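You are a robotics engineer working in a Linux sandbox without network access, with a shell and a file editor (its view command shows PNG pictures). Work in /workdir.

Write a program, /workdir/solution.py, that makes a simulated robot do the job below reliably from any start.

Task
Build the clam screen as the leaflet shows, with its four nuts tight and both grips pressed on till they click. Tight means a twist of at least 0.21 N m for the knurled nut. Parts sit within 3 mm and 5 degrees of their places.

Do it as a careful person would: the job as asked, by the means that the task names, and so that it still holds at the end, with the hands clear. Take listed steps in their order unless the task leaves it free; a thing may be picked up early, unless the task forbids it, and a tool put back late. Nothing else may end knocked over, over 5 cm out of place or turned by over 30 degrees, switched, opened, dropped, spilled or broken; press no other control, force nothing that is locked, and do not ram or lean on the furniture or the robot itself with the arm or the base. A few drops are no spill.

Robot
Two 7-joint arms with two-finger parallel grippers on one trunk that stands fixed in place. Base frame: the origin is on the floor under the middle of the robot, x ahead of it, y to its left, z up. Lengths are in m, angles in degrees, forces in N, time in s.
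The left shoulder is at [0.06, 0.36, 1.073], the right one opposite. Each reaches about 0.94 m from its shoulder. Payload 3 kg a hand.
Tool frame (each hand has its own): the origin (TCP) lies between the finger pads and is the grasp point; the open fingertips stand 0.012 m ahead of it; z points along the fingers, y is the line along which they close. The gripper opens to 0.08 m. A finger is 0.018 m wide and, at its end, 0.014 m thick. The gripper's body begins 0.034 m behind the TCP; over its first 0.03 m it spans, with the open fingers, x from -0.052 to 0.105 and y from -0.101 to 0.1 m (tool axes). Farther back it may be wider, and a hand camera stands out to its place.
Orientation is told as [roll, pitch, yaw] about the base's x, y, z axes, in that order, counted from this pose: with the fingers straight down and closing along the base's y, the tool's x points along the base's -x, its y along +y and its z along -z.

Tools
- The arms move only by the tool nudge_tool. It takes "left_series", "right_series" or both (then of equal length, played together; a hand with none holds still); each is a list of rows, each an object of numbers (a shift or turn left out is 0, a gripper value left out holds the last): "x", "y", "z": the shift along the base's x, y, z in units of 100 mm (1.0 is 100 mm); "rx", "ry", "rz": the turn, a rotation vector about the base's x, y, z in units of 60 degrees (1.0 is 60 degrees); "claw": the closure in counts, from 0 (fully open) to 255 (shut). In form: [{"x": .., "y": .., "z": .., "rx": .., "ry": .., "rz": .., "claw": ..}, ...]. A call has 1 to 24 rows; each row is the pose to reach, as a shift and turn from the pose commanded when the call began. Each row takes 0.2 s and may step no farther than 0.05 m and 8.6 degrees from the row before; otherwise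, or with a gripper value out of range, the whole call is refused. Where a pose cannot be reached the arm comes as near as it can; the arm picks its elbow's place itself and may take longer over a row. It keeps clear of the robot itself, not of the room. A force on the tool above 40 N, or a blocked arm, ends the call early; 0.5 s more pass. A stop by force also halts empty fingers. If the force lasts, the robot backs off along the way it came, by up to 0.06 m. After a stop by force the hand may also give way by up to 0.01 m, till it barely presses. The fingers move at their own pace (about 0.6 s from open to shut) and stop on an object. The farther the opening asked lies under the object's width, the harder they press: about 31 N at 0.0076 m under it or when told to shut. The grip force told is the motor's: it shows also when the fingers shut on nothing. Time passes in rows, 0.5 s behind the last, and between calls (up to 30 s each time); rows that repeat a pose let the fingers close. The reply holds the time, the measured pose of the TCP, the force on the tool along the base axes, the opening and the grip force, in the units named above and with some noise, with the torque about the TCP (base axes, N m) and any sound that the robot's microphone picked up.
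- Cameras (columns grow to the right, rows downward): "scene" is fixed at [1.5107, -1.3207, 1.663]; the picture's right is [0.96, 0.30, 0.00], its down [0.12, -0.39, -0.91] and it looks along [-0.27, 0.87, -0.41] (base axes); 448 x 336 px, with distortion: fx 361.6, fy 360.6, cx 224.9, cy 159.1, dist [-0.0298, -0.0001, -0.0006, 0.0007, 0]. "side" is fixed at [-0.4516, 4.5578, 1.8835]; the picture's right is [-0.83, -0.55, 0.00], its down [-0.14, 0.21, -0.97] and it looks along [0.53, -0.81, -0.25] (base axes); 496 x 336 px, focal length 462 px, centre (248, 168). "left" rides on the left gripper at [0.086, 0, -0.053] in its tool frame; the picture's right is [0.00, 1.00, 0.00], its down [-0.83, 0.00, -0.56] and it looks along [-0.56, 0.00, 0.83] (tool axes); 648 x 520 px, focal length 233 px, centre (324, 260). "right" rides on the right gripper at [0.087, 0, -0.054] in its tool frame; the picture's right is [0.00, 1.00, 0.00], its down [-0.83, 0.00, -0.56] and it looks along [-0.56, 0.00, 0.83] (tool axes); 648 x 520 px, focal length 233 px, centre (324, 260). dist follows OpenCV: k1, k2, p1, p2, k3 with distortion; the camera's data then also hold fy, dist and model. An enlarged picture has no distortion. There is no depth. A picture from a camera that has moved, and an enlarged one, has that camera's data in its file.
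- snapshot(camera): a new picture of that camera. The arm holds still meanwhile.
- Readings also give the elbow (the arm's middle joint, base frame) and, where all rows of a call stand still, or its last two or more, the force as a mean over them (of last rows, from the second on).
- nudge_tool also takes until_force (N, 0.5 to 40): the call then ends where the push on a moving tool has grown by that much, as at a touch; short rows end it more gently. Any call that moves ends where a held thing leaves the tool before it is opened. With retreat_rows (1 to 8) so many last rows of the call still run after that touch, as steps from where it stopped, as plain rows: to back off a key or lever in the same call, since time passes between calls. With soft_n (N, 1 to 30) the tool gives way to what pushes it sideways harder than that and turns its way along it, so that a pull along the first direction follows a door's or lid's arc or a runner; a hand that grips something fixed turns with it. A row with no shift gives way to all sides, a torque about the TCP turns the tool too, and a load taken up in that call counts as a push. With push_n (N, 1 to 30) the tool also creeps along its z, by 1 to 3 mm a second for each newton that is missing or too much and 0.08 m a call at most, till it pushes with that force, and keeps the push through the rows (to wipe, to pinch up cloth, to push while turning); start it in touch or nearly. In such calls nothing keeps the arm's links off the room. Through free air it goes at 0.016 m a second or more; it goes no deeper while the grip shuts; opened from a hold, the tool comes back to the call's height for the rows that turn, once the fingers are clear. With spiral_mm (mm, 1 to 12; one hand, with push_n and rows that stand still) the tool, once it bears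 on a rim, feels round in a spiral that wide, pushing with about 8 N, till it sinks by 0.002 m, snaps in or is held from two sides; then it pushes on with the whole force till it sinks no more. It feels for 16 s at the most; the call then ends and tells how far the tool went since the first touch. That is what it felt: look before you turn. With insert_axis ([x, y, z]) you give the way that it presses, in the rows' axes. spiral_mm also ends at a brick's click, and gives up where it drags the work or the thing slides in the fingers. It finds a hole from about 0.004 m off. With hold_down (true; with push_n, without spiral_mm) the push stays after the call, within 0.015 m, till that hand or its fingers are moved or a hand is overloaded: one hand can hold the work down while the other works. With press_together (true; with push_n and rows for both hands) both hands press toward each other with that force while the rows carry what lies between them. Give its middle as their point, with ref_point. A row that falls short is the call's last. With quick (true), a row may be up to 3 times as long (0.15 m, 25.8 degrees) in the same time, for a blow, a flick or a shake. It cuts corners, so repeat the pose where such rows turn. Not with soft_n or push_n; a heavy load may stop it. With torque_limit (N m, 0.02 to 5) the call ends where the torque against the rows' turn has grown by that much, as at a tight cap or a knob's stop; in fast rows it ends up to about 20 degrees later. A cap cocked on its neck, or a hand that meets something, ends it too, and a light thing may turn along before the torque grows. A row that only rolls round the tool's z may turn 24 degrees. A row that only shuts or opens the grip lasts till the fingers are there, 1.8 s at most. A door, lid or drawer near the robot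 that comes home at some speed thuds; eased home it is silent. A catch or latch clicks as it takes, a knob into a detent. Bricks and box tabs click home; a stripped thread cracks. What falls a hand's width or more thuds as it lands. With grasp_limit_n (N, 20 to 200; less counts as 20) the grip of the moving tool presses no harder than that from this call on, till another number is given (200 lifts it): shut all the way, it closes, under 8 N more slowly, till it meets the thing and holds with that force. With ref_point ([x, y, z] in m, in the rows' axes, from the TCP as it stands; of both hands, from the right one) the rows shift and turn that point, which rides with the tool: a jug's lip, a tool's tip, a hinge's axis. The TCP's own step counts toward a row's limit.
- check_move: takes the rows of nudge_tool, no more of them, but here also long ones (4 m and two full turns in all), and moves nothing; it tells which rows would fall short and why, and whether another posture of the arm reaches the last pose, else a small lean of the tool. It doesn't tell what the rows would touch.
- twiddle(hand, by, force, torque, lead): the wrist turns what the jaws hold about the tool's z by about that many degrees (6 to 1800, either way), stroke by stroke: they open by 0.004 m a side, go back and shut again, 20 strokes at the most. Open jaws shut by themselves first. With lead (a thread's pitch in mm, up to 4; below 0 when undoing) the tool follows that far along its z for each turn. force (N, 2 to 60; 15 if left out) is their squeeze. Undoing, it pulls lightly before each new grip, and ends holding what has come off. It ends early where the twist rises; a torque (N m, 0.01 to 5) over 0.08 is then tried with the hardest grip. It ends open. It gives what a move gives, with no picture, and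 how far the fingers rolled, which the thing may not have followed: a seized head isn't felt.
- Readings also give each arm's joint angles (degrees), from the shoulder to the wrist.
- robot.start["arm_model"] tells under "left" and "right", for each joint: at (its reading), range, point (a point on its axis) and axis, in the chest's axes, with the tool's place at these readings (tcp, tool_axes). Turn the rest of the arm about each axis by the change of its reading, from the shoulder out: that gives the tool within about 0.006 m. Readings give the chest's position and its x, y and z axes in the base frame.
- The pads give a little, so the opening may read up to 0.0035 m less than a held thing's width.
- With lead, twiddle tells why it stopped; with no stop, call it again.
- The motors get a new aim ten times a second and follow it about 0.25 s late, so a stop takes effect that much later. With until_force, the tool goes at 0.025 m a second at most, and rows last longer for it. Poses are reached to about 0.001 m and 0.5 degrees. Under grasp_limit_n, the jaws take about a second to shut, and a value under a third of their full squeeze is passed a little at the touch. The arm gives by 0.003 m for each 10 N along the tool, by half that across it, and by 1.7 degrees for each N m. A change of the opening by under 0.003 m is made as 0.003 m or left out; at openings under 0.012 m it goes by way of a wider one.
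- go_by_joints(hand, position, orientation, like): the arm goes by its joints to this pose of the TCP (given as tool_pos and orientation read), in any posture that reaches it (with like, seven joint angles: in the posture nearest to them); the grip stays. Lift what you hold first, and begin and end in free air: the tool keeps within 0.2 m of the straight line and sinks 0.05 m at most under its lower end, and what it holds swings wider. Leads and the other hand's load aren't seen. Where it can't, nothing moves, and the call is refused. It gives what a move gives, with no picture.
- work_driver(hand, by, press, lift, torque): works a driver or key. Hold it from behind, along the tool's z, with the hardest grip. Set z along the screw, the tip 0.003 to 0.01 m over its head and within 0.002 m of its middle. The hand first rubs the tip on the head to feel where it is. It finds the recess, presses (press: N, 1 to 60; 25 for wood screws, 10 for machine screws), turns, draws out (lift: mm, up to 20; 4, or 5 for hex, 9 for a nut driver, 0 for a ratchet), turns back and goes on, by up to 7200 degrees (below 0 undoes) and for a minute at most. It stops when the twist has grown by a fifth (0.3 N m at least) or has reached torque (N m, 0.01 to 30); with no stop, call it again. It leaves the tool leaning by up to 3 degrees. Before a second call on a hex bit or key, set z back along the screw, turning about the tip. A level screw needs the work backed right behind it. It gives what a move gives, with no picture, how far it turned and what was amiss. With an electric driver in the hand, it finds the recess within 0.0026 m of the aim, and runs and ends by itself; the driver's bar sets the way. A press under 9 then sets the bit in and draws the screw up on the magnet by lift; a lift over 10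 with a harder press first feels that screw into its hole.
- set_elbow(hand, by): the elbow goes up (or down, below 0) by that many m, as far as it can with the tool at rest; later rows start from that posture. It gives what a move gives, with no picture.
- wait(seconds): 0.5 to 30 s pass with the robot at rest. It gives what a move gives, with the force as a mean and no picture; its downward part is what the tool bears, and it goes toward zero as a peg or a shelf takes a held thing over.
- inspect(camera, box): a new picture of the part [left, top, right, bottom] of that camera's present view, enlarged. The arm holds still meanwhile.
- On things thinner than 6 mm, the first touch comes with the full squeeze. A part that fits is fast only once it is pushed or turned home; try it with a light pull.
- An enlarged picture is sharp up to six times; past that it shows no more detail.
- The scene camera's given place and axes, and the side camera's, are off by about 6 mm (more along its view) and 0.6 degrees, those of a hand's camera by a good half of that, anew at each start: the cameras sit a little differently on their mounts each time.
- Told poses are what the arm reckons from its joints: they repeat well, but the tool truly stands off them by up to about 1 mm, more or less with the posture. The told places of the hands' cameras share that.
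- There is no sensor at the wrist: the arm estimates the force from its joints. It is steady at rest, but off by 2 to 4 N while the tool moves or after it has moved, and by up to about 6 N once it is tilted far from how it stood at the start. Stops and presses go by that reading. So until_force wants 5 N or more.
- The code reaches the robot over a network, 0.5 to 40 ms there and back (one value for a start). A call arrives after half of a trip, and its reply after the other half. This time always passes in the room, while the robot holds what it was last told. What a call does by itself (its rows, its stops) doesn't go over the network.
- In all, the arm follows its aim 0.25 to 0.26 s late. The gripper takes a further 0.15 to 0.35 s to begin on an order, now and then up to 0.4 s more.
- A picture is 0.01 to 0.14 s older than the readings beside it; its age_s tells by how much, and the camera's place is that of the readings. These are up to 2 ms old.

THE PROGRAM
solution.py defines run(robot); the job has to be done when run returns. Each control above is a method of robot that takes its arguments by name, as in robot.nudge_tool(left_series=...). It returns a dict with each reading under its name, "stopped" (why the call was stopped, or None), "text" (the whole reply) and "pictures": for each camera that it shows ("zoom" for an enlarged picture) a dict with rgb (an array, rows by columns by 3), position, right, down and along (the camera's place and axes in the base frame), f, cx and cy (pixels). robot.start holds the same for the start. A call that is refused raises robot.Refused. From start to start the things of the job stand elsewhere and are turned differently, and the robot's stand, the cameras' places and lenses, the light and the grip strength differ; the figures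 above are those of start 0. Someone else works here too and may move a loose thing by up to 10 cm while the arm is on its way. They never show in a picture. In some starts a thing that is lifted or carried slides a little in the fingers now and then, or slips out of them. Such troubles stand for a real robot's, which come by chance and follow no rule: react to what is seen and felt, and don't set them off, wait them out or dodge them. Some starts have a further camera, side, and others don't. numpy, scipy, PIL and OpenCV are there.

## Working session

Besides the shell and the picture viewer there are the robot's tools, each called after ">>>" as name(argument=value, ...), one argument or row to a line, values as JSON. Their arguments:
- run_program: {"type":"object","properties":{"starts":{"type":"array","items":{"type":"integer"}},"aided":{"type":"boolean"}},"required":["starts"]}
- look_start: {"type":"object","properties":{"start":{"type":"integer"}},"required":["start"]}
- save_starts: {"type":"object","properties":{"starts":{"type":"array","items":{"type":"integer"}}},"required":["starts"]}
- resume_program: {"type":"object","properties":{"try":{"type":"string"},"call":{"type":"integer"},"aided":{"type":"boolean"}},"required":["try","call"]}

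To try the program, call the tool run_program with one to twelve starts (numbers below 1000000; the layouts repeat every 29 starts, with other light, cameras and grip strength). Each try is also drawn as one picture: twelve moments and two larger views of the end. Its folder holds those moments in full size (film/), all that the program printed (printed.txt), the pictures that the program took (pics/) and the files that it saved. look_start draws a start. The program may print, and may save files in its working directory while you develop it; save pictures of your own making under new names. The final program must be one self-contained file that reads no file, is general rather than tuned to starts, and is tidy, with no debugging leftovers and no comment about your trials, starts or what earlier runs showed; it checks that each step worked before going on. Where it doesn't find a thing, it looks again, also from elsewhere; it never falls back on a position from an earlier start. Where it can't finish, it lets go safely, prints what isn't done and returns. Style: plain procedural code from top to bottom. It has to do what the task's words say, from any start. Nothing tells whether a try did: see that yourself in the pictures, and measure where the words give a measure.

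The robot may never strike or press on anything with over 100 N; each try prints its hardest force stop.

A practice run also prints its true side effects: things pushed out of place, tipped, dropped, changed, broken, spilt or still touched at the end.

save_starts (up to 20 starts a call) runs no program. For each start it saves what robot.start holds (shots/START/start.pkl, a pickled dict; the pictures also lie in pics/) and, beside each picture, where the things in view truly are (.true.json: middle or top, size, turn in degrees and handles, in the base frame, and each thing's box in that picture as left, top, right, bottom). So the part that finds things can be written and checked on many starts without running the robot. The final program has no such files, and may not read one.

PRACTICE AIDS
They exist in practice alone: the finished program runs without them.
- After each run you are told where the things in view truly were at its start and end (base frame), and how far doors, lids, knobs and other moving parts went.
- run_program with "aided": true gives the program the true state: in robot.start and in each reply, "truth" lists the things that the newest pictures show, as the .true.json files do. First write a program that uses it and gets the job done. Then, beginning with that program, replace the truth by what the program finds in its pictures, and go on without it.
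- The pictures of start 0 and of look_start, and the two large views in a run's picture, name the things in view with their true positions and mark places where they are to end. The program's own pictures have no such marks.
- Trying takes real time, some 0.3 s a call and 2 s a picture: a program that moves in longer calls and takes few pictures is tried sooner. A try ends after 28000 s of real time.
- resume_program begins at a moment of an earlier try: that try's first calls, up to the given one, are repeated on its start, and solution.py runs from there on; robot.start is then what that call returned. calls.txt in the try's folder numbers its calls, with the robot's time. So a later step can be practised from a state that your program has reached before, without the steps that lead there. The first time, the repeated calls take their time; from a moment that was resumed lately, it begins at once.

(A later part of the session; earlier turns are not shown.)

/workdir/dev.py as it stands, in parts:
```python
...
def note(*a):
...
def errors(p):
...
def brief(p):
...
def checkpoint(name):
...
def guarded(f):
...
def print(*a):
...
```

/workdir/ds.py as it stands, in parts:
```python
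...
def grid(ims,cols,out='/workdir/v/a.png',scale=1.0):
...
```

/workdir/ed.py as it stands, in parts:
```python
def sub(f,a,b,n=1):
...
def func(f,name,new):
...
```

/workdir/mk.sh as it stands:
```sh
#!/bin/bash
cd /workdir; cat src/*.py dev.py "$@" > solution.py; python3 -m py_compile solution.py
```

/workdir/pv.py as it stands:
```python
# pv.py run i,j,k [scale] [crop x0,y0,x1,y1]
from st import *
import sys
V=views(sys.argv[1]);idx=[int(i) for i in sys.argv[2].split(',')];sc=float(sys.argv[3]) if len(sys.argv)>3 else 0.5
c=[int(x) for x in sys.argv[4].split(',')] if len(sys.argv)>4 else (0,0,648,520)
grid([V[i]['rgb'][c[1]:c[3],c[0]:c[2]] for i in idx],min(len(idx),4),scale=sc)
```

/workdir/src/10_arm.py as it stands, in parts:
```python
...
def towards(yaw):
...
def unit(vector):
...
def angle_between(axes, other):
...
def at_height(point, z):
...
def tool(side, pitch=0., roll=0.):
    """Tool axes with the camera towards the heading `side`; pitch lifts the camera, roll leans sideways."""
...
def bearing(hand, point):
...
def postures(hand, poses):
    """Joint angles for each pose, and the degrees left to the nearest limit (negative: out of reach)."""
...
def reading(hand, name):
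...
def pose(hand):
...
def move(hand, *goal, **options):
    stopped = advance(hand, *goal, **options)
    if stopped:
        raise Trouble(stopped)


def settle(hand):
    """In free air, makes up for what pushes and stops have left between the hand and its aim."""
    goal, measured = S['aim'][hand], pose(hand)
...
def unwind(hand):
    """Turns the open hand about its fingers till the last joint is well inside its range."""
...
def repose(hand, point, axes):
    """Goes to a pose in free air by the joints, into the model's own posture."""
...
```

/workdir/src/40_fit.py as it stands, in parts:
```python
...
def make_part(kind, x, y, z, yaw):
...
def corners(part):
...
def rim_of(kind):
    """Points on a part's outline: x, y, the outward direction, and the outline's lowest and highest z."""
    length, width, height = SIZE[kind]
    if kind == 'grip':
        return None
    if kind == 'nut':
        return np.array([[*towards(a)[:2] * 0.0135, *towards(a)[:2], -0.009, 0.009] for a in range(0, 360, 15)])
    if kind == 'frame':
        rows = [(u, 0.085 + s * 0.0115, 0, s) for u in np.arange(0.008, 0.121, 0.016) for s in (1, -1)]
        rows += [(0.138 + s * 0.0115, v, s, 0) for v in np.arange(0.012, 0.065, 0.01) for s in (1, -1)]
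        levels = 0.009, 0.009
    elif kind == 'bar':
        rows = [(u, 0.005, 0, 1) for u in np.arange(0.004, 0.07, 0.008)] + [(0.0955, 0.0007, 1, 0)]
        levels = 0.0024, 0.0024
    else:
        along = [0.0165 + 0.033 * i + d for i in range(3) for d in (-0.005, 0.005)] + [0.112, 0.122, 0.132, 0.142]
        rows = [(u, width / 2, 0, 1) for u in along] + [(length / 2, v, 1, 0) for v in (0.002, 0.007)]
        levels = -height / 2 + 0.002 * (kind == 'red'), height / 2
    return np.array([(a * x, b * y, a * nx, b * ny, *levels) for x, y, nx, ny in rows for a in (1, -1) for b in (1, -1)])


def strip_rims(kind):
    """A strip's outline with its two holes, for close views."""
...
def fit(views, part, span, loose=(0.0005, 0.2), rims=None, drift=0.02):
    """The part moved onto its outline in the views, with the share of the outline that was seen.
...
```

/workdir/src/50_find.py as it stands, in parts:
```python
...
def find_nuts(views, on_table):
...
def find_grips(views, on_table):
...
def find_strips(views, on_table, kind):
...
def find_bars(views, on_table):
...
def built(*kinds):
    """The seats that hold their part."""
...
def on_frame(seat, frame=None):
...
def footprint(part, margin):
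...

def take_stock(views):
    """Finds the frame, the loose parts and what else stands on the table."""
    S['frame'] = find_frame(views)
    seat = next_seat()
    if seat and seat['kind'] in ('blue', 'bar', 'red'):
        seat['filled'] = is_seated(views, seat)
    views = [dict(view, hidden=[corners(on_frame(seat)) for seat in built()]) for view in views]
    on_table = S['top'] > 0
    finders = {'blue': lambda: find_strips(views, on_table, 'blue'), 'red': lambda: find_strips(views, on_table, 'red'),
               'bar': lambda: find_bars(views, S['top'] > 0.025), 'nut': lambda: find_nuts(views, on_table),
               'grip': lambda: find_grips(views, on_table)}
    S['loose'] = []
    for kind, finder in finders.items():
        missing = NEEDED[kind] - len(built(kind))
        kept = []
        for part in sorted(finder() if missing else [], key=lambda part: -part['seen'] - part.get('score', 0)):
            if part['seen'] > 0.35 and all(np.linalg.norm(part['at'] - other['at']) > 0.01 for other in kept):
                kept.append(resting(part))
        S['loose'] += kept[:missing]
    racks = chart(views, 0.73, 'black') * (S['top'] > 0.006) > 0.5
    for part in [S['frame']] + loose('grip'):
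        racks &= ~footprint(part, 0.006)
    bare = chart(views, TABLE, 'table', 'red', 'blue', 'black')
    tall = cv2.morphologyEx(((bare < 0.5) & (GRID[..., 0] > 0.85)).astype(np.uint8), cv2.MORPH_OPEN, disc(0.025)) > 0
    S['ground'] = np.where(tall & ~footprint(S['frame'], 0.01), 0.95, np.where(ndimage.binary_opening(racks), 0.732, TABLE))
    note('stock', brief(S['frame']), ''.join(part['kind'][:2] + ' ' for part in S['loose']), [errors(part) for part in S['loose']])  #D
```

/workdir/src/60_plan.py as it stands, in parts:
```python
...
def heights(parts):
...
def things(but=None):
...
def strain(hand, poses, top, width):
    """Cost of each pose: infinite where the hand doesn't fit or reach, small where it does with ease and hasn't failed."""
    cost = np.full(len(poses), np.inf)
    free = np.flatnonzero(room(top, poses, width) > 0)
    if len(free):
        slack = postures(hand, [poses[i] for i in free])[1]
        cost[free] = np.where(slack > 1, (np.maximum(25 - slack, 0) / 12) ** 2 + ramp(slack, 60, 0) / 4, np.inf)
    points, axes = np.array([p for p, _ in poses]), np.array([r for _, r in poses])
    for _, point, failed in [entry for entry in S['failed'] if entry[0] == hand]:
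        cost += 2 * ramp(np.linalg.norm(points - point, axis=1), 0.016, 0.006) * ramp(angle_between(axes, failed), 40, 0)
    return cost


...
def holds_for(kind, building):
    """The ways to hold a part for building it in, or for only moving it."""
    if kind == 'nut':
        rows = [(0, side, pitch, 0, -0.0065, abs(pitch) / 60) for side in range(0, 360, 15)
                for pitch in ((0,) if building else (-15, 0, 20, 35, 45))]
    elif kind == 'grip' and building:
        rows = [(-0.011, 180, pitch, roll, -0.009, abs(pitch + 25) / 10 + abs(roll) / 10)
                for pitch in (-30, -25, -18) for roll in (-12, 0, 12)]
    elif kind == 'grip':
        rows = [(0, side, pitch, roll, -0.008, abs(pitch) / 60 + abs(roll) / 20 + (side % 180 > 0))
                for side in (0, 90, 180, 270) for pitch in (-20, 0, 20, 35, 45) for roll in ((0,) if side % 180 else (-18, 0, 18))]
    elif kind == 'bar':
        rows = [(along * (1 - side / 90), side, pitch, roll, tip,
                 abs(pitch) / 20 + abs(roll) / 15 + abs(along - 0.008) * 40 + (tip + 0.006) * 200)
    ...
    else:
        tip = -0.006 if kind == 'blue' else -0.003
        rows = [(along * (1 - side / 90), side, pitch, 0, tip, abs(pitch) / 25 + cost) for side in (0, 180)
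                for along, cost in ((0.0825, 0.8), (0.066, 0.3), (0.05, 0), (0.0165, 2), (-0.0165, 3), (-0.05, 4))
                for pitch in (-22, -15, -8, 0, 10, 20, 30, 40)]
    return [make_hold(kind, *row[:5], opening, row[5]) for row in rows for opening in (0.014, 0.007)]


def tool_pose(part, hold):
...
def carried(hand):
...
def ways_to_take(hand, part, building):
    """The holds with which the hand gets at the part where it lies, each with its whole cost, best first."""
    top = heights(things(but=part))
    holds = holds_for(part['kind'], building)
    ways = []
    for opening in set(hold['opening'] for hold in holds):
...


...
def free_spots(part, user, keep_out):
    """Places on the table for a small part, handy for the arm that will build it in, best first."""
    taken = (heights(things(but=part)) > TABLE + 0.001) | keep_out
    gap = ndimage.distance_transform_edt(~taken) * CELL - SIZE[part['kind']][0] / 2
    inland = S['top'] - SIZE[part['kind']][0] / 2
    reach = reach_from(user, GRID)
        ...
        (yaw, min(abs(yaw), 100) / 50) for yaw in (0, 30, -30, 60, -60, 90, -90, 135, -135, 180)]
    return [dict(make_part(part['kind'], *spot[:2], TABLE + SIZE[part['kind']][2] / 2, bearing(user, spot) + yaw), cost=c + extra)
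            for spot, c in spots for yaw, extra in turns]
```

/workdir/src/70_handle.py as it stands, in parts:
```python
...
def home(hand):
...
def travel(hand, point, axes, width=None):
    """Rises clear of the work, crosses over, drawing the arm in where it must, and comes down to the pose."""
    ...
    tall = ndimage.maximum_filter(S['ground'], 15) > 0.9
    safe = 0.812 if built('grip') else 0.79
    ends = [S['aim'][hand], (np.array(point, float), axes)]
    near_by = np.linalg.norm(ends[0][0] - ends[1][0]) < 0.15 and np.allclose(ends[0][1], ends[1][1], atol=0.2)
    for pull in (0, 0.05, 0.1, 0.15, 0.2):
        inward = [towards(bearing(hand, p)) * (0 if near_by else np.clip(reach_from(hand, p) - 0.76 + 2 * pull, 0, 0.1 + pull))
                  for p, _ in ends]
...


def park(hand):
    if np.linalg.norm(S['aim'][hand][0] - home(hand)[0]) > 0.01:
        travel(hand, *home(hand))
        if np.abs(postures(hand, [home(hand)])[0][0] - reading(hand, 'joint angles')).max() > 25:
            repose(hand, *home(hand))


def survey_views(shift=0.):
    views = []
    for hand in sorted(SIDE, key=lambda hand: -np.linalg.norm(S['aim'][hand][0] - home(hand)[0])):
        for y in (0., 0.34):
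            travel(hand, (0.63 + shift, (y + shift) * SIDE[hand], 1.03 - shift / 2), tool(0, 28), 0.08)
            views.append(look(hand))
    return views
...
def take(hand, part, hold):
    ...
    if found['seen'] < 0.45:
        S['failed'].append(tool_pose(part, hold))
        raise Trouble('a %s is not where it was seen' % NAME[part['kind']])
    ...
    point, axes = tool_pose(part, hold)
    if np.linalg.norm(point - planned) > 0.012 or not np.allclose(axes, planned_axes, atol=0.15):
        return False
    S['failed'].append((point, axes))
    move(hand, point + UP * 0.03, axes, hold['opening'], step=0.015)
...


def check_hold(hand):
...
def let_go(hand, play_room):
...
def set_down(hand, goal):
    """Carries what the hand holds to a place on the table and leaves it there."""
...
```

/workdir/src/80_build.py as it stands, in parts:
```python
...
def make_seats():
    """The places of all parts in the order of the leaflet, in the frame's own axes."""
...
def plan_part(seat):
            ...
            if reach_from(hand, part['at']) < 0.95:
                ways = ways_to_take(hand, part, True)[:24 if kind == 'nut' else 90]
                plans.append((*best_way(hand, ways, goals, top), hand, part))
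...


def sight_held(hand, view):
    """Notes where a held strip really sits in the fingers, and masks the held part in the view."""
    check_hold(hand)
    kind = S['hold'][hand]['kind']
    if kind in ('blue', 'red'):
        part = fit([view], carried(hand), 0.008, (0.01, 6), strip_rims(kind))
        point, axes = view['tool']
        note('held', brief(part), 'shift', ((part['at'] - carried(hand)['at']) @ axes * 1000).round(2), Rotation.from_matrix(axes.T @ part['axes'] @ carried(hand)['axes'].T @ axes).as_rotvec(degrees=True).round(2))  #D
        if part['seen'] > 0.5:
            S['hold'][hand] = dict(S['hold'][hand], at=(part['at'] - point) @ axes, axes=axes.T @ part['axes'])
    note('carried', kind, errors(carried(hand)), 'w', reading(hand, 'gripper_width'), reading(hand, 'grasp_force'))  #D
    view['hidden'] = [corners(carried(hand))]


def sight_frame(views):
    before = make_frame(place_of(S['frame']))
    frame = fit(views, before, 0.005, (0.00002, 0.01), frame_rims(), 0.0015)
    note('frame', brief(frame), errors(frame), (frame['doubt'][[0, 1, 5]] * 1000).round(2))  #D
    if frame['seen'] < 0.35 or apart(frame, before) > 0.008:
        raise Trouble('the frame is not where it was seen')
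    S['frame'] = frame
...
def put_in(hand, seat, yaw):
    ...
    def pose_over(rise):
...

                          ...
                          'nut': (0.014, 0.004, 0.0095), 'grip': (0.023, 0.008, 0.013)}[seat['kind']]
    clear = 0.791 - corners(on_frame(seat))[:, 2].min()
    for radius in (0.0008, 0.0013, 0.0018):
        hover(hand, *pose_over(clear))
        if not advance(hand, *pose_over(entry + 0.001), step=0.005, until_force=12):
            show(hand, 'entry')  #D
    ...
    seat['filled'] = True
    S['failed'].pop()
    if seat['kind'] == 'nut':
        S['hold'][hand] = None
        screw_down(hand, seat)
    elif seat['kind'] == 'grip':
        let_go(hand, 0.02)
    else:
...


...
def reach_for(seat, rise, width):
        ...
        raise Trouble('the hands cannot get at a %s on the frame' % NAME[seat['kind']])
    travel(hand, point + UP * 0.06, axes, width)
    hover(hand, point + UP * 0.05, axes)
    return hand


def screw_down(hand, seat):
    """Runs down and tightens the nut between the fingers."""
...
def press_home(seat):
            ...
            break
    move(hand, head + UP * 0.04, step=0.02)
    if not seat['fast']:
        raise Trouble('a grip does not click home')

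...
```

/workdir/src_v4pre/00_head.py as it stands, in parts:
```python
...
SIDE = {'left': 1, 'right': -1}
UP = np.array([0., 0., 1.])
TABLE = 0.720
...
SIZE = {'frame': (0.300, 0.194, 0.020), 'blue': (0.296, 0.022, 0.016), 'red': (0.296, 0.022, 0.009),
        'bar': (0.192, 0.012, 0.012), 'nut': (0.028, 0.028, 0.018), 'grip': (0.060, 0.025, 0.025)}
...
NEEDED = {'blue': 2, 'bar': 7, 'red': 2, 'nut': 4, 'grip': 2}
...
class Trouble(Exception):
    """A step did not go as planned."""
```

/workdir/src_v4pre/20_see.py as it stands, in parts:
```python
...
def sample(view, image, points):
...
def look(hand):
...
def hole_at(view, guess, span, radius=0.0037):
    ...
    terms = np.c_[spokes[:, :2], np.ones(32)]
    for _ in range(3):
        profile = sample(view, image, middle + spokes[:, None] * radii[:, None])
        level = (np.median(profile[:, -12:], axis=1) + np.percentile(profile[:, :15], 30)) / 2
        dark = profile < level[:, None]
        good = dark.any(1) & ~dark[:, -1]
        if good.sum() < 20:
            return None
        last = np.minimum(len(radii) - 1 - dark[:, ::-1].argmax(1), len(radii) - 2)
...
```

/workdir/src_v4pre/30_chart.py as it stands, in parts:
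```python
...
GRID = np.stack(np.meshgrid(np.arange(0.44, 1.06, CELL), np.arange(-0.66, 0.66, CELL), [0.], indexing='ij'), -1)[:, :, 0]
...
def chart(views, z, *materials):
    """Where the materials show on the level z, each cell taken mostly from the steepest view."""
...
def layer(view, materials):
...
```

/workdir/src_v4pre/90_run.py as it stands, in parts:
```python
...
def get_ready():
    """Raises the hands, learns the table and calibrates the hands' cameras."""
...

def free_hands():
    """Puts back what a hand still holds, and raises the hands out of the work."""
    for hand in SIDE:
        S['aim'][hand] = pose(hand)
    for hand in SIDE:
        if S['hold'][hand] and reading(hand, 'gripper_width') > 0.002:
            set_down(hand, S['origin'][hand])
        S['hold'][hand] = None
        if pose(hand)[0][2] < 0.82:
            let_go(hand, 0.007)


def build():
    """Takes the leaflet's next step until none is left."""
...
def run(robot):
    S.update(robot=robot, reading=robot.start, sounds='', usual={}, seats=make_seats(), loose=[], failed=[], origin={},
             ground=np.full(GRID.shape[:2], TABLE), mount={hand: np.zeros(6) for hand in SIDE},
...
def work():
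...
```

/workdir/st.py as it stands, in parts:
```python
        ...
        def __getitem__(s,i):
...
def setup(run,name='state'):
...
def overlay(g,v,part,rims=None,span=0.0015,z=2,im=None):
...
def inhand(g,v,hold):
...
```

```bash
cd /workdir && cat > t30.py <<'EOF'
from st import *
import sys
for s in (0,1,2,3,4,6,8,9,10,11,12,13):
    g,S,V=setup('022_start%d'%s);out=[]
    for i in range(len(V)):
        h=list.__getitem__(V,i)['held']
        if h and h['kind']=='nut':
            v=V[i];p=inhand(g,v,h)
            fs=[g['fit']([v],dict(p,at=p['at']-g['UP']*d),0.004,(0.005,0.1),drift=0.0003) for d in (0,0.005,0.01,0.015)]
            b=min(fs,key=lambda f:f['miss']-f['seen'])
            out.append('%.1f/%.1f'%((p['at'][2]-b['at'][2])*1000,b['seen']))
    print(s,' '.join(out))
EOF
python3 t30.py
```

```text
0 
1 11.4/0.2 11.4/0.2 8.9/0.2 8.8/0.2 10.8/0.1 10.5/0.2 9.3/0.2 9.2/0.2
2 9.0/0.2 9.0/0.2 -0.2/0.5 -0.2/0.5 0.5/0.5 0.6/0.5 8.3/0.2 8.2/0.2
3 9.2/0.1 9.2/0.2 8.9/0.2 8.9/0.2 8.7/0.2 8.8/0.2 8.0/0.1 8.1/0.2
4 10.1/0.1 10.2/0.1 9.2/0.2 9.2/0.2 9.1/0.2 9.1/0.2 7.7/0.0 8.0/0.2
6 9.3/0.2 9.3/0.2 0.1/0.5 -0.0/0.5 9.3/0.2 9.2/0.2 0.6/0.5 0.0/0.5
8 9.4/0.1 9.3/0.2 11.4/0.1 11.1/0.1 6.4/0.6 6.8/0.6 6.4/0.6 6.9/0.6 5.9/0.5 6.6/0.6 10.3/0.1 10.2/0.2
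9 8.9/0.2 8.9/0.2 8.7/0.2 9.0/0.2 8.9/0.2 8.9/0.2 9.8/0.2 9.8/0.2
10 9.8/0.1 10.1/0.1 9.2/0.2 9.3/0.2 5.1/0.2 15.0/0.0 9.5/0.2 9.4/0.2
11 11.2/0.1 11.1/0.1 8.9/0.1 9.0/0.1 10.0/0.2 9.9/0.2 8.7/0.1 8.5/0.2
12 7.0/0.1 7.0/0.1 9.0/0.2 9.1/0.2 9.6/0.2 9.7/0.2 8.8/0.2 8.7/0.2
13 9.7/0.1 9.5/0.2 0.0/0.5 0.0/0.5 8.7/0.2 8.7/0.2 8.8/0.2 0.2/0.5
```

```bash
cd /workdir && cat > t31.py <<'EOF'
from st import *
ims=[]
for s,k in ((1,0),(3,0),(8,0),(8,4),(12,1),(4,6)):
    g,S,V=setup('022_start%d'%s)
    idx=[i for i in range(len(V)) if (list.__getitem__(V,i)['held'] or {}).get('kind')=='nut']
    v=V[idx[k]];p=inhand(g,v,v['held'])
    ims.append(overlay(g,v,p,z=3)[720:1200,780:1170])
    ims.append(cv2.resize(g['layer'](v,('brass',))*255,None,fx=3,fy=3)[720:1200,780:1170])
grid(ims[::2]+ims[1::2],6,scale=0.6)
EOF
python3 t31.py
```

```text
(no output)
```

View /workdir/v/a.png

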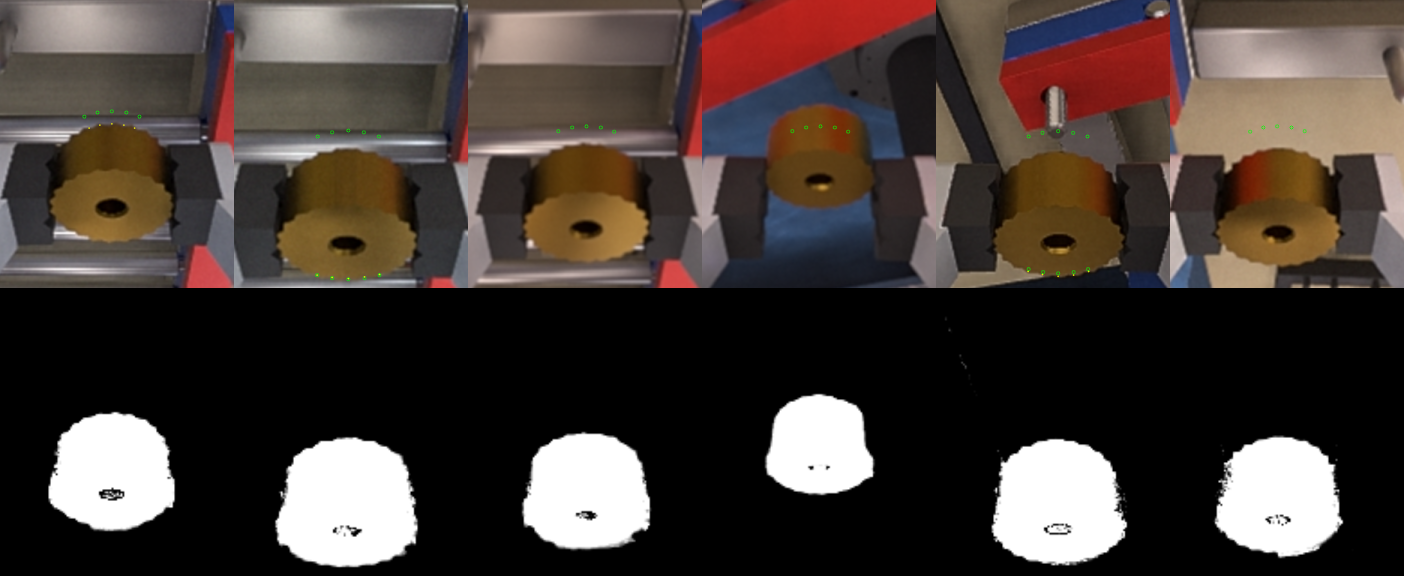

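```bash
cd /workdir && cat > t32.py <<'EOF'
from st import *
D=[]
for s in (1,2,3,4,6,8,9,12):
    g,S,V=setup('022_start%d'%s)
    idx=[i for i in range(len(V)) if (list.__getitem__(V,i)['held'] or {}).get('kind')=='nut'][:8:2]
    D+=[(g,V[i]) for i in idx]
for low in (-0.006,-0.005,-0.004,-0.003,-0.002):
    out=[]
    for g,v in D:
        rim=g['rim_of']('nut');rim[:,4]=low
        p=inhand(g,v,v['held'])
        fs=[g['fit']([v],dict(p,at=p['at']-g['UP']*d),0.004,(0.005,0.1),[(rim,('brass',))],drift=0.0003) for d in (0,0.006,0.012)]
        b=min(fs,key=lambda f:f['miss']-f['seen'])
        out.append(((p['at'][2]-b['at'][2])*1000,b['seen'],b['miss']))
    out=np.array(out);print(low,np.median(out,0),out[:,0].round(1) if low==-0.004 else '')
EOF
python3 t32.py; python3 pv.py 022_start8 110 3 400,290,470,360
```

```text
-0.006 [9.0106 0.1667 0.0849] 
-0.005 [8.9642 0.1818 0.1211] 
-0.004 [8.8997 0.275  0.1319] [11.5 -0.2 10.9 -0.5  0.1 -0.2  0.4  8.3  9.3  8.9  8.7  8.2 10.2  9.2  9.1  7.8  9.4 -0.1  9.3  0.4  9.5 11.4  0.  12.3  9.   8.8  9.   0.7 -0.6  9.   9.7  8.9]
-0.003 [8.8986 0.3    0.1413] 
-0.002 [8.8059 0.3    0.222 ] 
```

View /workdir/v/a.png

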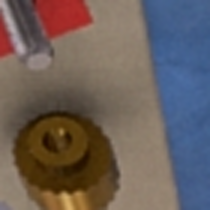

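```bash
cd /workdir && sed -i "s/b=min(fs,key=lambda f:f\['miss'\]-f\['seen'\])/b=max(fs,key=lambda f:f['seen'])/; s/low==-0.004/low==-0.003/" t32.py && python3 t32.py
```

```text
-0.006 [8.8511 0.25   0.1491] 
-0.005 [9.0026 0.225  0.1304] 
-0.004 [8.9454 0.3    0.137 ] 
-0.003 [8.8986 0.3    0.147 ] [11.5  0.1 10.9  0.1  0.4  0.2  0.7 -0.4  0.2  8.9  8.7  8.2 10.2  9.2  9.1  0.   9.4  0.2  9.3  0.7  9.5 11.4 13.1 12.9  9.  -0.1  9.   1.  -0.2  9.   9.7  8.9]
-0.002 [8.4752 0.55   0.478 ] 
```

```bash
cd /workdir && cat > t32.py <<'EOF'
from st import *
for s in (1,2,3,4,6,8,9,10,11,12,13):
    g,S,V=setup('022_start%d'%s);out=[]
    for i in range(len(V)):
        h=list.__getitem__(V,i)['held']
        if h and h['kind']=='nut':
            v=V[i];point,axes=v['tool']
            depths=np.arange(0,0.03,0.00025)
            P=point+np.array([[(0.0125,y,z) for z in depths] for y in (-0.0055,0.0055)])@axes.T
            b=g['sample'](v,g['layer'](v,('brass',)),P)
            out.append('%.1f'%(depths[(b.max(0)>0.5).argmin()]*1000))
    print(s,' '.join(out))
EOF
python3 t32.py
```

```text
1 9.8 10.2 9.2 9.2 9.8 9.8 9.2 9.2
2 9.5 9.0 9.2 9.2 9.8 9.8 9.0 8.8
3 9.2 9.8 9.2 9.2 9.0 8.8 8.2 8.2
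4 9.2 9.8 9.2 9.2 8.5 8.2 7.2 7.2
6 9.2 9.5 9.0 9.0 9.0 9.5 9.2 9.2
8 8.8 9.0 10.0 10.0 21.0 22.2 21.2 20.8 20.5 20.8 9.2 9.0
9 8.2 8.8 9.2 9.2 9.0 9.2 9.8 9.8
10 10.0 10.2 8.2 8.2 8.5 8.8 8.2 8.5
11 9.2 9.8 10.5 9.2 8.2 8.8 9.0 9.0
12 9.0 8.2 9.0 9.0 9.0 9.5 8.0 8.0
13 9.8 9.2 9.8 9.8 8.2 7.8 9.5 9.5
```

```bash
cd /workdir && cat > p2.py <<'EOF'
from ed import *
sub('40',"*towards(a)[:2], -0.009, 0.009]","*towards(a)[:2], -0.003, 0.009]")
sub('60',"for _, point, failed in [entry for entry in S['failed'] if entry[0] == hand]:","for _, point, tried in [entry for entry in S['tried'] if entry[0] == hand]:")
sub('60',"angle_between(axes, failed)","angle_between(axes, tried)")
sub('70',"S['failed'].append(tool_pose(part, hold))","S['tried'].append((hand, *tool_pose(part, hold)))")
sub('70',"S['failed'].append((point, axes))","S['tried'].append((hand, point, axes))")
sub('90',"failed=[]","tried=[]")
sub('80',"    S['failed'].pop()\n","    S['tried'] = []\n")
sub('70',"""    safe = 0.812 if built('grip') else 0.79
""","""    safe = (0.812 if built('grip') else 0.79) + 0.02 * bool(S['hold'][hand] and not near_by)
""")
sub('70',"""    safe = (0.812 if built('grip') else 0.79) + 0.02 * bool(S['hold'][hand] and not near_by)
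    ends = [S['aim'][hand], (np.array(point, float), axes)]
    near_by = np.linalg.norm(ends[0][0] - ends[1][0]) < 0.15 and np.allclose(ends[0][1], ends[1][1], atol=0.2)
""","""    ends = [S['aim'][hand], (np.array(point, float), axes)]
    near_by = np.linalg.norm(ends[0][0] - ends[1][0]) < 0.15 and angle_between(ends[0][1], ends[1][1]) < 15
    safe = (0.812 if built('grip') else 0.79) + (0.02 if S['hold'][hand] else 0)
""")
sub('70',"""    if stopped:
        raise Trouble(stopped)


def park""","""    if stopped:
        raise Trouble(stopped)
    settle(hand)


def park""")
sub('70',"not np.allclose(axes, planned_axes, atol=0.15)","angle_between(axes, planned_axes) > 9")
func('80','sight_held','''
def sight_held(hand, view):
    """Notes where a held strip or nut really sits in the fingers, and masks the held part in the view."""
    check_hold(hand)
    hold, (point, axes) = S['hold'][hand], view['tool']
    if hold['kind'] in ('blue', 'red'):
        part = fit([view], carried(hand), 0.008, (0.01, 6), strip_rims(hold['kind']))
        note('held', brief(part), 'shift', ((part['at'] - carried(hand)['at']) @ axes * 1000).round(2), Rotation.from_matrix(axes.T @ part['axes'] @ carried(hand)['axes'].T @ axes).as_rotvec(degrees=True).round(2))  #D
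        if part['seen'] > 0.45:
            S['hold'][hand] = dict(hold, at=(part['at'] - point) @ axes, axes=axes.T @ part['axes'])
    elif hold['kind'] == 'nut':
        depths = np.arange(0, 0.03, 0.0005)
        probes = point + np.array([[(0.0125, y, z) for z in depths] for y in (-0.0055, 0.0055)]) @ axes.T
        middle = depths[(sample(view, layer(view, ('brass',)), probes).max(0) > 0.5).argmin()] - 0.0035
        note('nut depth %.1f' % (middle * 1000))  #D
        if middle > hold['at'][2] + 0.0025:
            S['hold'][hand] = dict(hold, at=at_height(hold['at'], middle))
    note('carried', hold['kind'], errors(carried(hand)), 'w', reading(hand, 'gripper_width'), reading(hand, 'grasp_force'))  #D
    view['hidden'] = [corners(carried(hand))]
''')
func('80','hover','''
def hover(hand, goal):
    """Goes to the pose over the frame that goal() gives, measuring the frame and any held part on the way."""
    point, axes = goal()
    strip = bool(S['hold'][hand]) and S['hold'][hand]['kind'] in ('blue', 'red')
    back = at_height(axes[:, 0] * 0.04 * strip - axes[:, 2] * 0.05, 0.02)
    sides = sorted([unit(at_height(axes[:, 1], 0)) * sign * 0.045 for sign in (1, -1)],
                   key=lambda side: np.linalg.norm(point + side - S['frame']['at']))
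    offsets = [back + side for side in sides] + [UP * 0.02 + side for side in sides] + [UP * 0.02]
    within = postures(hand, [(point + offset, axes) for offset in offsets])[1] > 4
    views = []
    for offset in (offsets[within.argmax() if within.any() else -1], 0):
        point, axes = goal()
        travel(hand, point + offset, axes)
        views.append(dict(look(hand), hidden=[]))
        if S['hold'][hand]:
            sight_held(hand, views[-1])
        views[-1]['hidden'] += [corners(on_frame(seat)) for seat in built('nut', 'grip')]
    sight_frame(views)
    move(hand, *goal())
''')
sub('80',"""    clear = 0.791 - corners(on_frame(seat))[:, 2].min()
    for radius in (0.0008, 0.0013, 0.0018):
        hover(hand, *pose_over(clear))
""","""    clear = 0.795 - corners(on_frame(seat))[:, 2].min()
    S['tried'].append((hand, *pose_over(0)))
    for radius in (0.0008, 0.0013, 0.0018):
        hover(hand, lambda: pose_over(clear))
""")
sub('80',"""    if seat['kind'] == 'nut':
        S['hold'][hand] = None
        screw_down(hand, seat)
    elif seat['kind'] == 'grip':
""","""    if seat['kind'] == 'nut' and S['hold'][hand]['at'][2] < 0.007:
        S['hold'][hand] = None
        screw_down(hand, seat)
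    elif seat['kind'] in ('nut', 'grip'):
""")
sub('80',"""    hover(hand, point + UP * 0.05, axes)""","""    hover(hand, lambda: (on_frame(seat)['at'] + UP * (rise + 0.05), axes))""")
sub('80',"""    travel(hand, point + UP * 0.06, axes, width)
""","""    travel(hand, point + UP * 0.07, axes, width)
    S['tried'].append((hand, point, axes))
""")
sub('80',"""    move(hand, head + UP * 0.04, step=0.02)
    if not""","""    move(hand, head + UP * 0.04, step=0.02)
    settle(hand)
    if not""")
# take_stock hides only the same kind for strips
sub('50',"""    views = [dict(view, hidden=[corners(on_frame(seat)) for seat in built()]) for view in views]
    on_table = S['top'] > 0
    finders = {'blue': lambda: find_strips(views, on_table, 'blue'), 'red': lambda: find_strips(views, on_table, 'red'),
               'bar': lambda: find_bars(views, S['top'] > 0.025), 'nut': lambda: find_nuts(views, on_table),
               'grip': lambda: find_grips(views, on_table)}
    S['loose'] = []
    for kind, finder in finders.items():
        missing = NEEDED[kind] - len(built(kind))
        kept = []
        for part in sorted(finder() if missing else [], key=lambda part: -part['seen'] - part.get('score', 0)):
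""","""    S['loose'] = []
    for kind in NEEDED:
        missing = NEEDED[kind] - len(built(kind))
        kept = []
        for part in sorted(find_loose(views, kind) if missing else [], key=lambda part: -part['seen'] - part.get('score', 0)):
""")
sub('50',"""    racks = chart(""","""    views = without(views, built())
    racks = chart(""")
sub('50','''def take_stock(views):''','''def without(views, seats):
    return [dict(view, hidden=[corners(on_frame(seat)) for seat in seats]) for view in views]


def find_loose(views, kind):
    on_table = S['top'] > 0
    if kind == 'bar':
        return find_bars(without(views, built('bar')), S['top'] > 0.025)
    if kind == 'nut':
        return find_nuts(without(views, built('nut')), on_table)
    if kind == 'grip':
        return find_grips(without(views, built()), on_table)
    return find_strips(without(views, built(kind)), on_table, kind)


def take_stock(views):''')
# shallower strip holds
sub('60',"""        tip = -0.006 if kind == 'blue' else -0.003
        rows = [(along * (1 - side / 90), side, pitch, 0, tip, abs(pitch) / 25 + cost) for side in (0, 180)
                for along, cost in ((0.0825, 0.8), (0.066, 0.3), (0.05, 0), (0.0165, 2), (-0.0165, 3), (-0.05, 4))
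                for pitch in (-22, -15, -8, 0, 10, 20, 30, 40)]""","""        tip = -0.006 if kind == 'blue' else -0.003
        rows = [(along * (1 - side / 90), side, pitch, 0, tip + less, abs(pitch) / 25 + cost + less * 1000) for side in (0, 180)
                for along, cost in ((0.1, 3), (0.0825, 0.8), (0.066, 0.3), (0.05, 0), (0.0165, 2), (-0.0165, 3), (-0.05, 4))
                for pitch in (-22, -15, -8, 0, 10, 20, 30, 40) for less in (0, 0.002)]""")
sub('80',"[:24 if kind == 'nut' else 90]","[:24 if kind == 'nut' else 150]")
# shift goals must be fit for building
sub('60',"""    return [dict(make_part(part['kind'], *spot[:2], TABLE + SIZE[part['kind']][2] / 2, bearing(user, spot) + yaw), cost=c + extra)
            for spot, c in spots for yaw, extra in turns]""","""    goals = [dict(make_part(part['kind'], *spot[:2], TABLE + SIZE[part['kind']][2] / 2, bearing(user, spot) + yaw), cost=c + extra)
             for spot, c in spots for yaw, extra in turns]
    if part['kind'] == 'nut' or not goals:
        return goals
    hold = min(holds_for(part['kind'], True), key=lambda hold: hold['cost'])
    extra = strain(user, [tool_pose(goal, hold) for goal in goals], ndimage.maximum_filter(top, 5), hold['opening'])
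    return [dict(goal, cost=goal['cost'] + min(cost, 5)) for goal, cost in zip(goals, extra)]""")
sub('60',"""    taken = (heights(things(but=part)) > TABLE + 0.001) | keep_out
""","""    top = heights(things(but=part))
    taken = (top > TABLE + 0.001) | keep_out | footprint(part, 0)
""")
func('90','free_hands','''
def free_hands():
    """Puts back what a hand still holds, and raises the hands out of the work."""
    for hand in SIDE:
        S['aim'][hand] = pose(hand)
    for hand in SIDE:
        if S['hold'][hand] and reading(hand, 'gripper_width') > 0.002:
            set_down(hand, S['origin'][hand])
        S['hold'][hand] = None
        if pose(hand)[0][2] < 0.82:
            let_go(hand, 0.007)
        unwind(hand)
''')
EOF
python3 p2.py; grep -n "def free_hands" src/*
```

```text
src/90_run.py:23:def free_hands():
```

```bash
cd /workdir && cat > p3.py <<'EOF'
from ed import *
func('70','park','''
def park(hand):
    """Takes the hand home, by the joints where its posture is in the way."""
    if np.linalg.norm(S['aim'][hand][0] - home(hand)[0]) < 0.01:
        return
    try:
        travel(hand, *home(hand))
    except Trouble:
        if pose(hand)[0][2] < 0.84 or not repose(hand, *home(hand)):
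            raise
    if np.abs(postures(hand, [home(hand)])[0][0] - reading(hand, 'joint angles')).max() > 25:
        repose(hand, *home(hand))
''')
sub('90',"""        unwind(hand)
""","""        unwind(hand)
    for hand in SIDE:
        park(hand)
""")
sub('90',"and raises the hands out of the work.","and takes the hands out of the work.")
sub('90',"""    for hand in SIDE:
        try:
            free_hands()
            park(hand)
        except (Trouble, S['robot'].Refused) as trouble:
            print('The %s hand is not parked: %s' % (hand, trouble))
""","""    for _ in range(3):
        try:
            free_hands()
            break
        except (Trouble, S['robot'].Refused) as trouble:
            print('The hands are not clear yet:', trouble)
""")
EOF
python3 p3.py; cat > e6.py <<'EOF'
def run(robot):
    S.update(robot=robot, reading=robot.start, sounds='', usual={}, seats=make_seats(), loose=[], tried=[], origin={},
             ground=np.full(GRID.shape[:2], TABLE), mount={hand: np.zeros(6) for hand in SIDE},
             sag=dict.fromkeys(SIDE, 0.), hold=dict.fromkeys(SIDE))
    S['rack drawn'] = False
    S['aim'] = {hand: pose(hand) for hand in SIDE}
    get_ready()
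    checkpoint('stock0')
    t=[t for t in _T['truth'] if t['name']=='notched strip' and t['tilt']>45][0]
    c=np.array(t['centre'])
    for dx,dy,pitch,side in ((-0.06,0,0,0),(-0.06,0.07,0,0),(-0.06,0,20,0),(-0.06,0.07,20,0)):
        travel('left',c+[dx,dy,0.1],tool(side,pitch),0.08); look('left')
    checkpoint('stock1')
run=guarded(run)
EOF
./mk.sh e6.py
```

```text
(no output)
```

>>> run_program(
  starts=[7,28],
  aided=true,
)

```text
start 7: the program ran to its end; ended at 77 s after 46 calls; force stops 0; side effects: none; picture: runs/024_start7/film.png
truly, at the start (base frame, m): screen frame middle [0.794, -0.082, 0.749], turned -89.0 degrees; notched strip middle [0.784, 0.09, 0.731], turned -178.0 degrees; clamp strip middle [0.766, 0.182, 0.736], turned 1.0 degrees; notched strip middle [0.765, 0.236, 0.74], turned 1.0 degrees; clamp strip middle [0.726, 0.368, 0.727], turned -37.0 degrees; screen bar middle [0.613, -0.426, 0.738], turned 13.0 degrees; screen bar middle [0.654, -0.416, 0.738], turned 13.0 degrees; screen bar middle [0.696, -0.406, 0.738], turned 13.0 degrees; screen bar middle [0.738, -0.396, 0.738], turned 13.0 degrees; screen bar middle [0.78, -0.386, 0.738], turned 13.0 degrees; screen bar middle [0.822, -0.376, 0.738], turned 13.0 degrees; screen bar middle [0.865, -0.366, 0.738], turned -167.0 degrees; hand grip middle [0.585, 0.038, 0.732], turned -10.0 degrees; hand grip middle [0.573, -0.148, 0.732], turned -17.0 degrees; knurled nut middle [0.577, -0.051, 0.729], turned -70.0 degrees; knurled nut middle [0.597, -0.265, 0.729], turned -54.0 degrees
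truly, at the end (base frame, m): screen frame middle [0.794, -0.082, 0.749], turned -89.0 degrees; notched strip middle [0.784, 0.09, 0.731], turned -178.0 degrees; clamp strip middle [0.766, 0.182, 0.736], turned 1.0 degrees; notched strip middle [0.765, 0.236, 0.74], turned 1.0 degrees; clamp strip middle [0.726, 0.368, 0.727], turned -37.0 degrees; screen bar middle [0.613, -0.426, 0.738], turned 13.0 degrees; screen bar middle [0.654, -0.416, 0.738], turned 13.0 degrees; screen bar middle [0.696, -0.406, 0.738], turned 13.0 degrees; screen bar middle [0.738, -0.396, 0.738], turned 13.0 degrees; screen bar middle [0.78, -0.386, 0.738], turned 13.0 degrees; screen bar middle [0.822, -0.376, 0.738], turned 13.0 degrees; screen bar middle [0.865, -0.366, 0.738], turned -167.0 degrees; hand grip middle [0.585, 0.038, 0.732], turned -10.0 degrees; hand grip middle [0.573, -0.148, 0.732], turned -17.0 degrees; knurled nut middle [0.577, -0.051, 0.729], turned -70.0 degrees; knurled nut middle [0.597, -0.265, 0.729], turned -54.0 degrees

start 28: the program ran to its end; ended at 82 s after 49 calls; force stops 0; side effects: none; picture: runs/024_start28/film.png
truly, at the start (base frame, m): screen frame middle [0.765, -0.074, 0.749], turned -86.0 degrees; notched strip middle [0.864, 0.129, 0.731], turned -177.0 degrees; clamp strip middle [0.795, 0.219, 0.736], turned 2.0 degrees; notched strip middle [0.793, 0.273, 0.74], turned 2.0 degrees; clamp strip middle [0.778, 0.39, 0.731], turned -148.0 degrees; screen bar middle [0.622, -0.367, 0.738], turned -4.0 degrees; screen bar middle [0.664, -0.37, 0.738], turned -4.0 degrees; screen bar middle [0.707, -0.373, 0.738], turned -4.0 degrees; screen bar middle [0.75, -0.377, 0.738], turned -4.0 degrees; screen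 bar middle [0.793, -0.38, 0.738], turned -4.0 degrees; screen bar middle [0.836, -0.383, 0.738], turned -4.0 degrees; screen bar middle [0.88, -0.387, 0.738], turned 176.0 degrees; hand grip middle [0.583, -0.063, 0.732], turned -52.0 degrees; hand grip middle [0.585, -0.203, 0.732], turned 89.0 degrees; knurled nut middle [0.537, -0.313, 0.729], turned 62.0 degrees; knurled nut middle [0.608, 0.014, 0.729], turned 146.0 degrees
truly, at the end (base frame, m): screen frame middle [0.765, -0.074, 0.749], turned -86.0 degrees; notched strip middle [0.864, 0.129, 0.731], turned -177.0 degrees; clamp strip middle [0.795, 0.219, 0.736], turned 2.0 degrees; notched strip middle [0.793, 0.273, 0.74], turned 2.0 degrees; clamp strip middle [0.778, 0.39, 0.731], turned -148.0 degrees; screen bar middle [0.622, -0.367, 0.738], turned -4.0 degrees; screen bar middle [0.664, -0.37, 0.738], turned -4.0 degrees; screen bar middle [0.707, -0.373, 0.738], turned -4.0 degrees; screen bar middle [0.75, -0.377, 0.738], turned -4.0 degrees; screen bar middle [0.793, -0.38, 0.738], turned -4.0 degrees; screen bar middle [0.836, -0.383, 0.738], turned -4.0 degrees; screen bar middle [0.88, -0.387, 0.738], turned 176.0 degrees; hand grip middle [0.583, -0.063, 0.732], turned -52.0 degrees; hand grip middle [0.585, -0.203, 0.732], turned 89.0 degrees; knurled nut middle [0.537, -0.313, 0.729], turned 62.0 degrees; knurled nut middle [0.608, 0.014, 0.729], turned 146.0 degrees
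```

```bash
cd /workdir && cut -c1-260 runs/024_start7/log.txt runs/024_start28/log.txt; python3 - <<'EOF'
from st import *
ims=[]
for s in (7,28):
    V=views('024_start%d'%s);ims+=[V[2]['rgb'] if 0 else V[-4]['rgb'],V[-3]['rgb'],V[-1]['rgb']]
grid(ims,3,scale=0.7)
EOF
```

```text
[10 c22 35s] cal right [6, 5, 5, 6] 16 [ 6.2  1.8 -5.1] [-0.    0.25  0.46] dz -0.1 res 0.12 0.30 sd [0.4 0.3 0.6 2.3 1.2 1.2 0.4]
[17 c37 58s] cal left [6, 5, 5, 7] 15 [ 3.  -0.6 -1.1] [ 0.45 -0.26 -0.04] dz -0.6 res 0.16 0.37 sd [0.3 0.2 0.4 1.7 0.9 1.5 0.3]
[17 c37 58s] seated blue 4 0.01 0.2
[17 c37 58s] stock frame [ 0.7936 -0.0817  0.7305] y90.97 t-0.1 seen 0.92 miss 1.15 bl bl ba ba ba ba ba ba ba re re nu nu nu nu gr gr  ['E0,2,-2 y0 t0', 'E1,0,-4 y0 t90', 'E1,-0,-0 y-0 t90', 'E0,0,1 y-0 t90', 'E0,0,1 y-0 t90', 'E1,0,0 y-0 t90', 'E1,-0,3 y0 t9
[17 c37 58s] CHECKPOINT stock0
[21 c46 77s] CHECKPOINT stock1
[21 c46 77s] END
[10 c22 35s] cal right [5, 6, 5, 5] 13 [-1.9 -3.5 -0.7] [ 0.02  0.08 -0.01] dz 0.2 res 0.14 0.23 sd [0.3 0.4 0.4 1.9 1.5 1.5 0.3]
[18 c40 63s] cal left [7, 7, 8, 4] 14 [ 1.8 -2.8  0.4] [0.17 0.4  0.02] dz -0.0 res 0.23 0.57 sd [0.4 0.5 0.5 2.4 2.6 1.8 0.3]
[18 c40 63s] seated blue 4 0.00 0.0
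[18 c40 63s] stock frame [ 0.7643 -0.0738  0.73  ] y93.72 t-0.1 seen 0.98 miss 0.61 bl bl ba ba ba ba ba ba ba re re nu nu nu nu gr gr  ['E-1,0,-0 y-0 t0', 'E1,-0,-0 y0 t90', 'E1,-0,-0 y0 t90', 'E3,-1,-2 y1 t90', 'E1,-1,-1 y1 t90', 'E2,-1,-1 y0 t90', 'E1,-1,-2
[18 c40 63s] CHECKPOINT stock0
[22 c49 82s] CHECKPOINT stock1
[22 c49 82s] END
```

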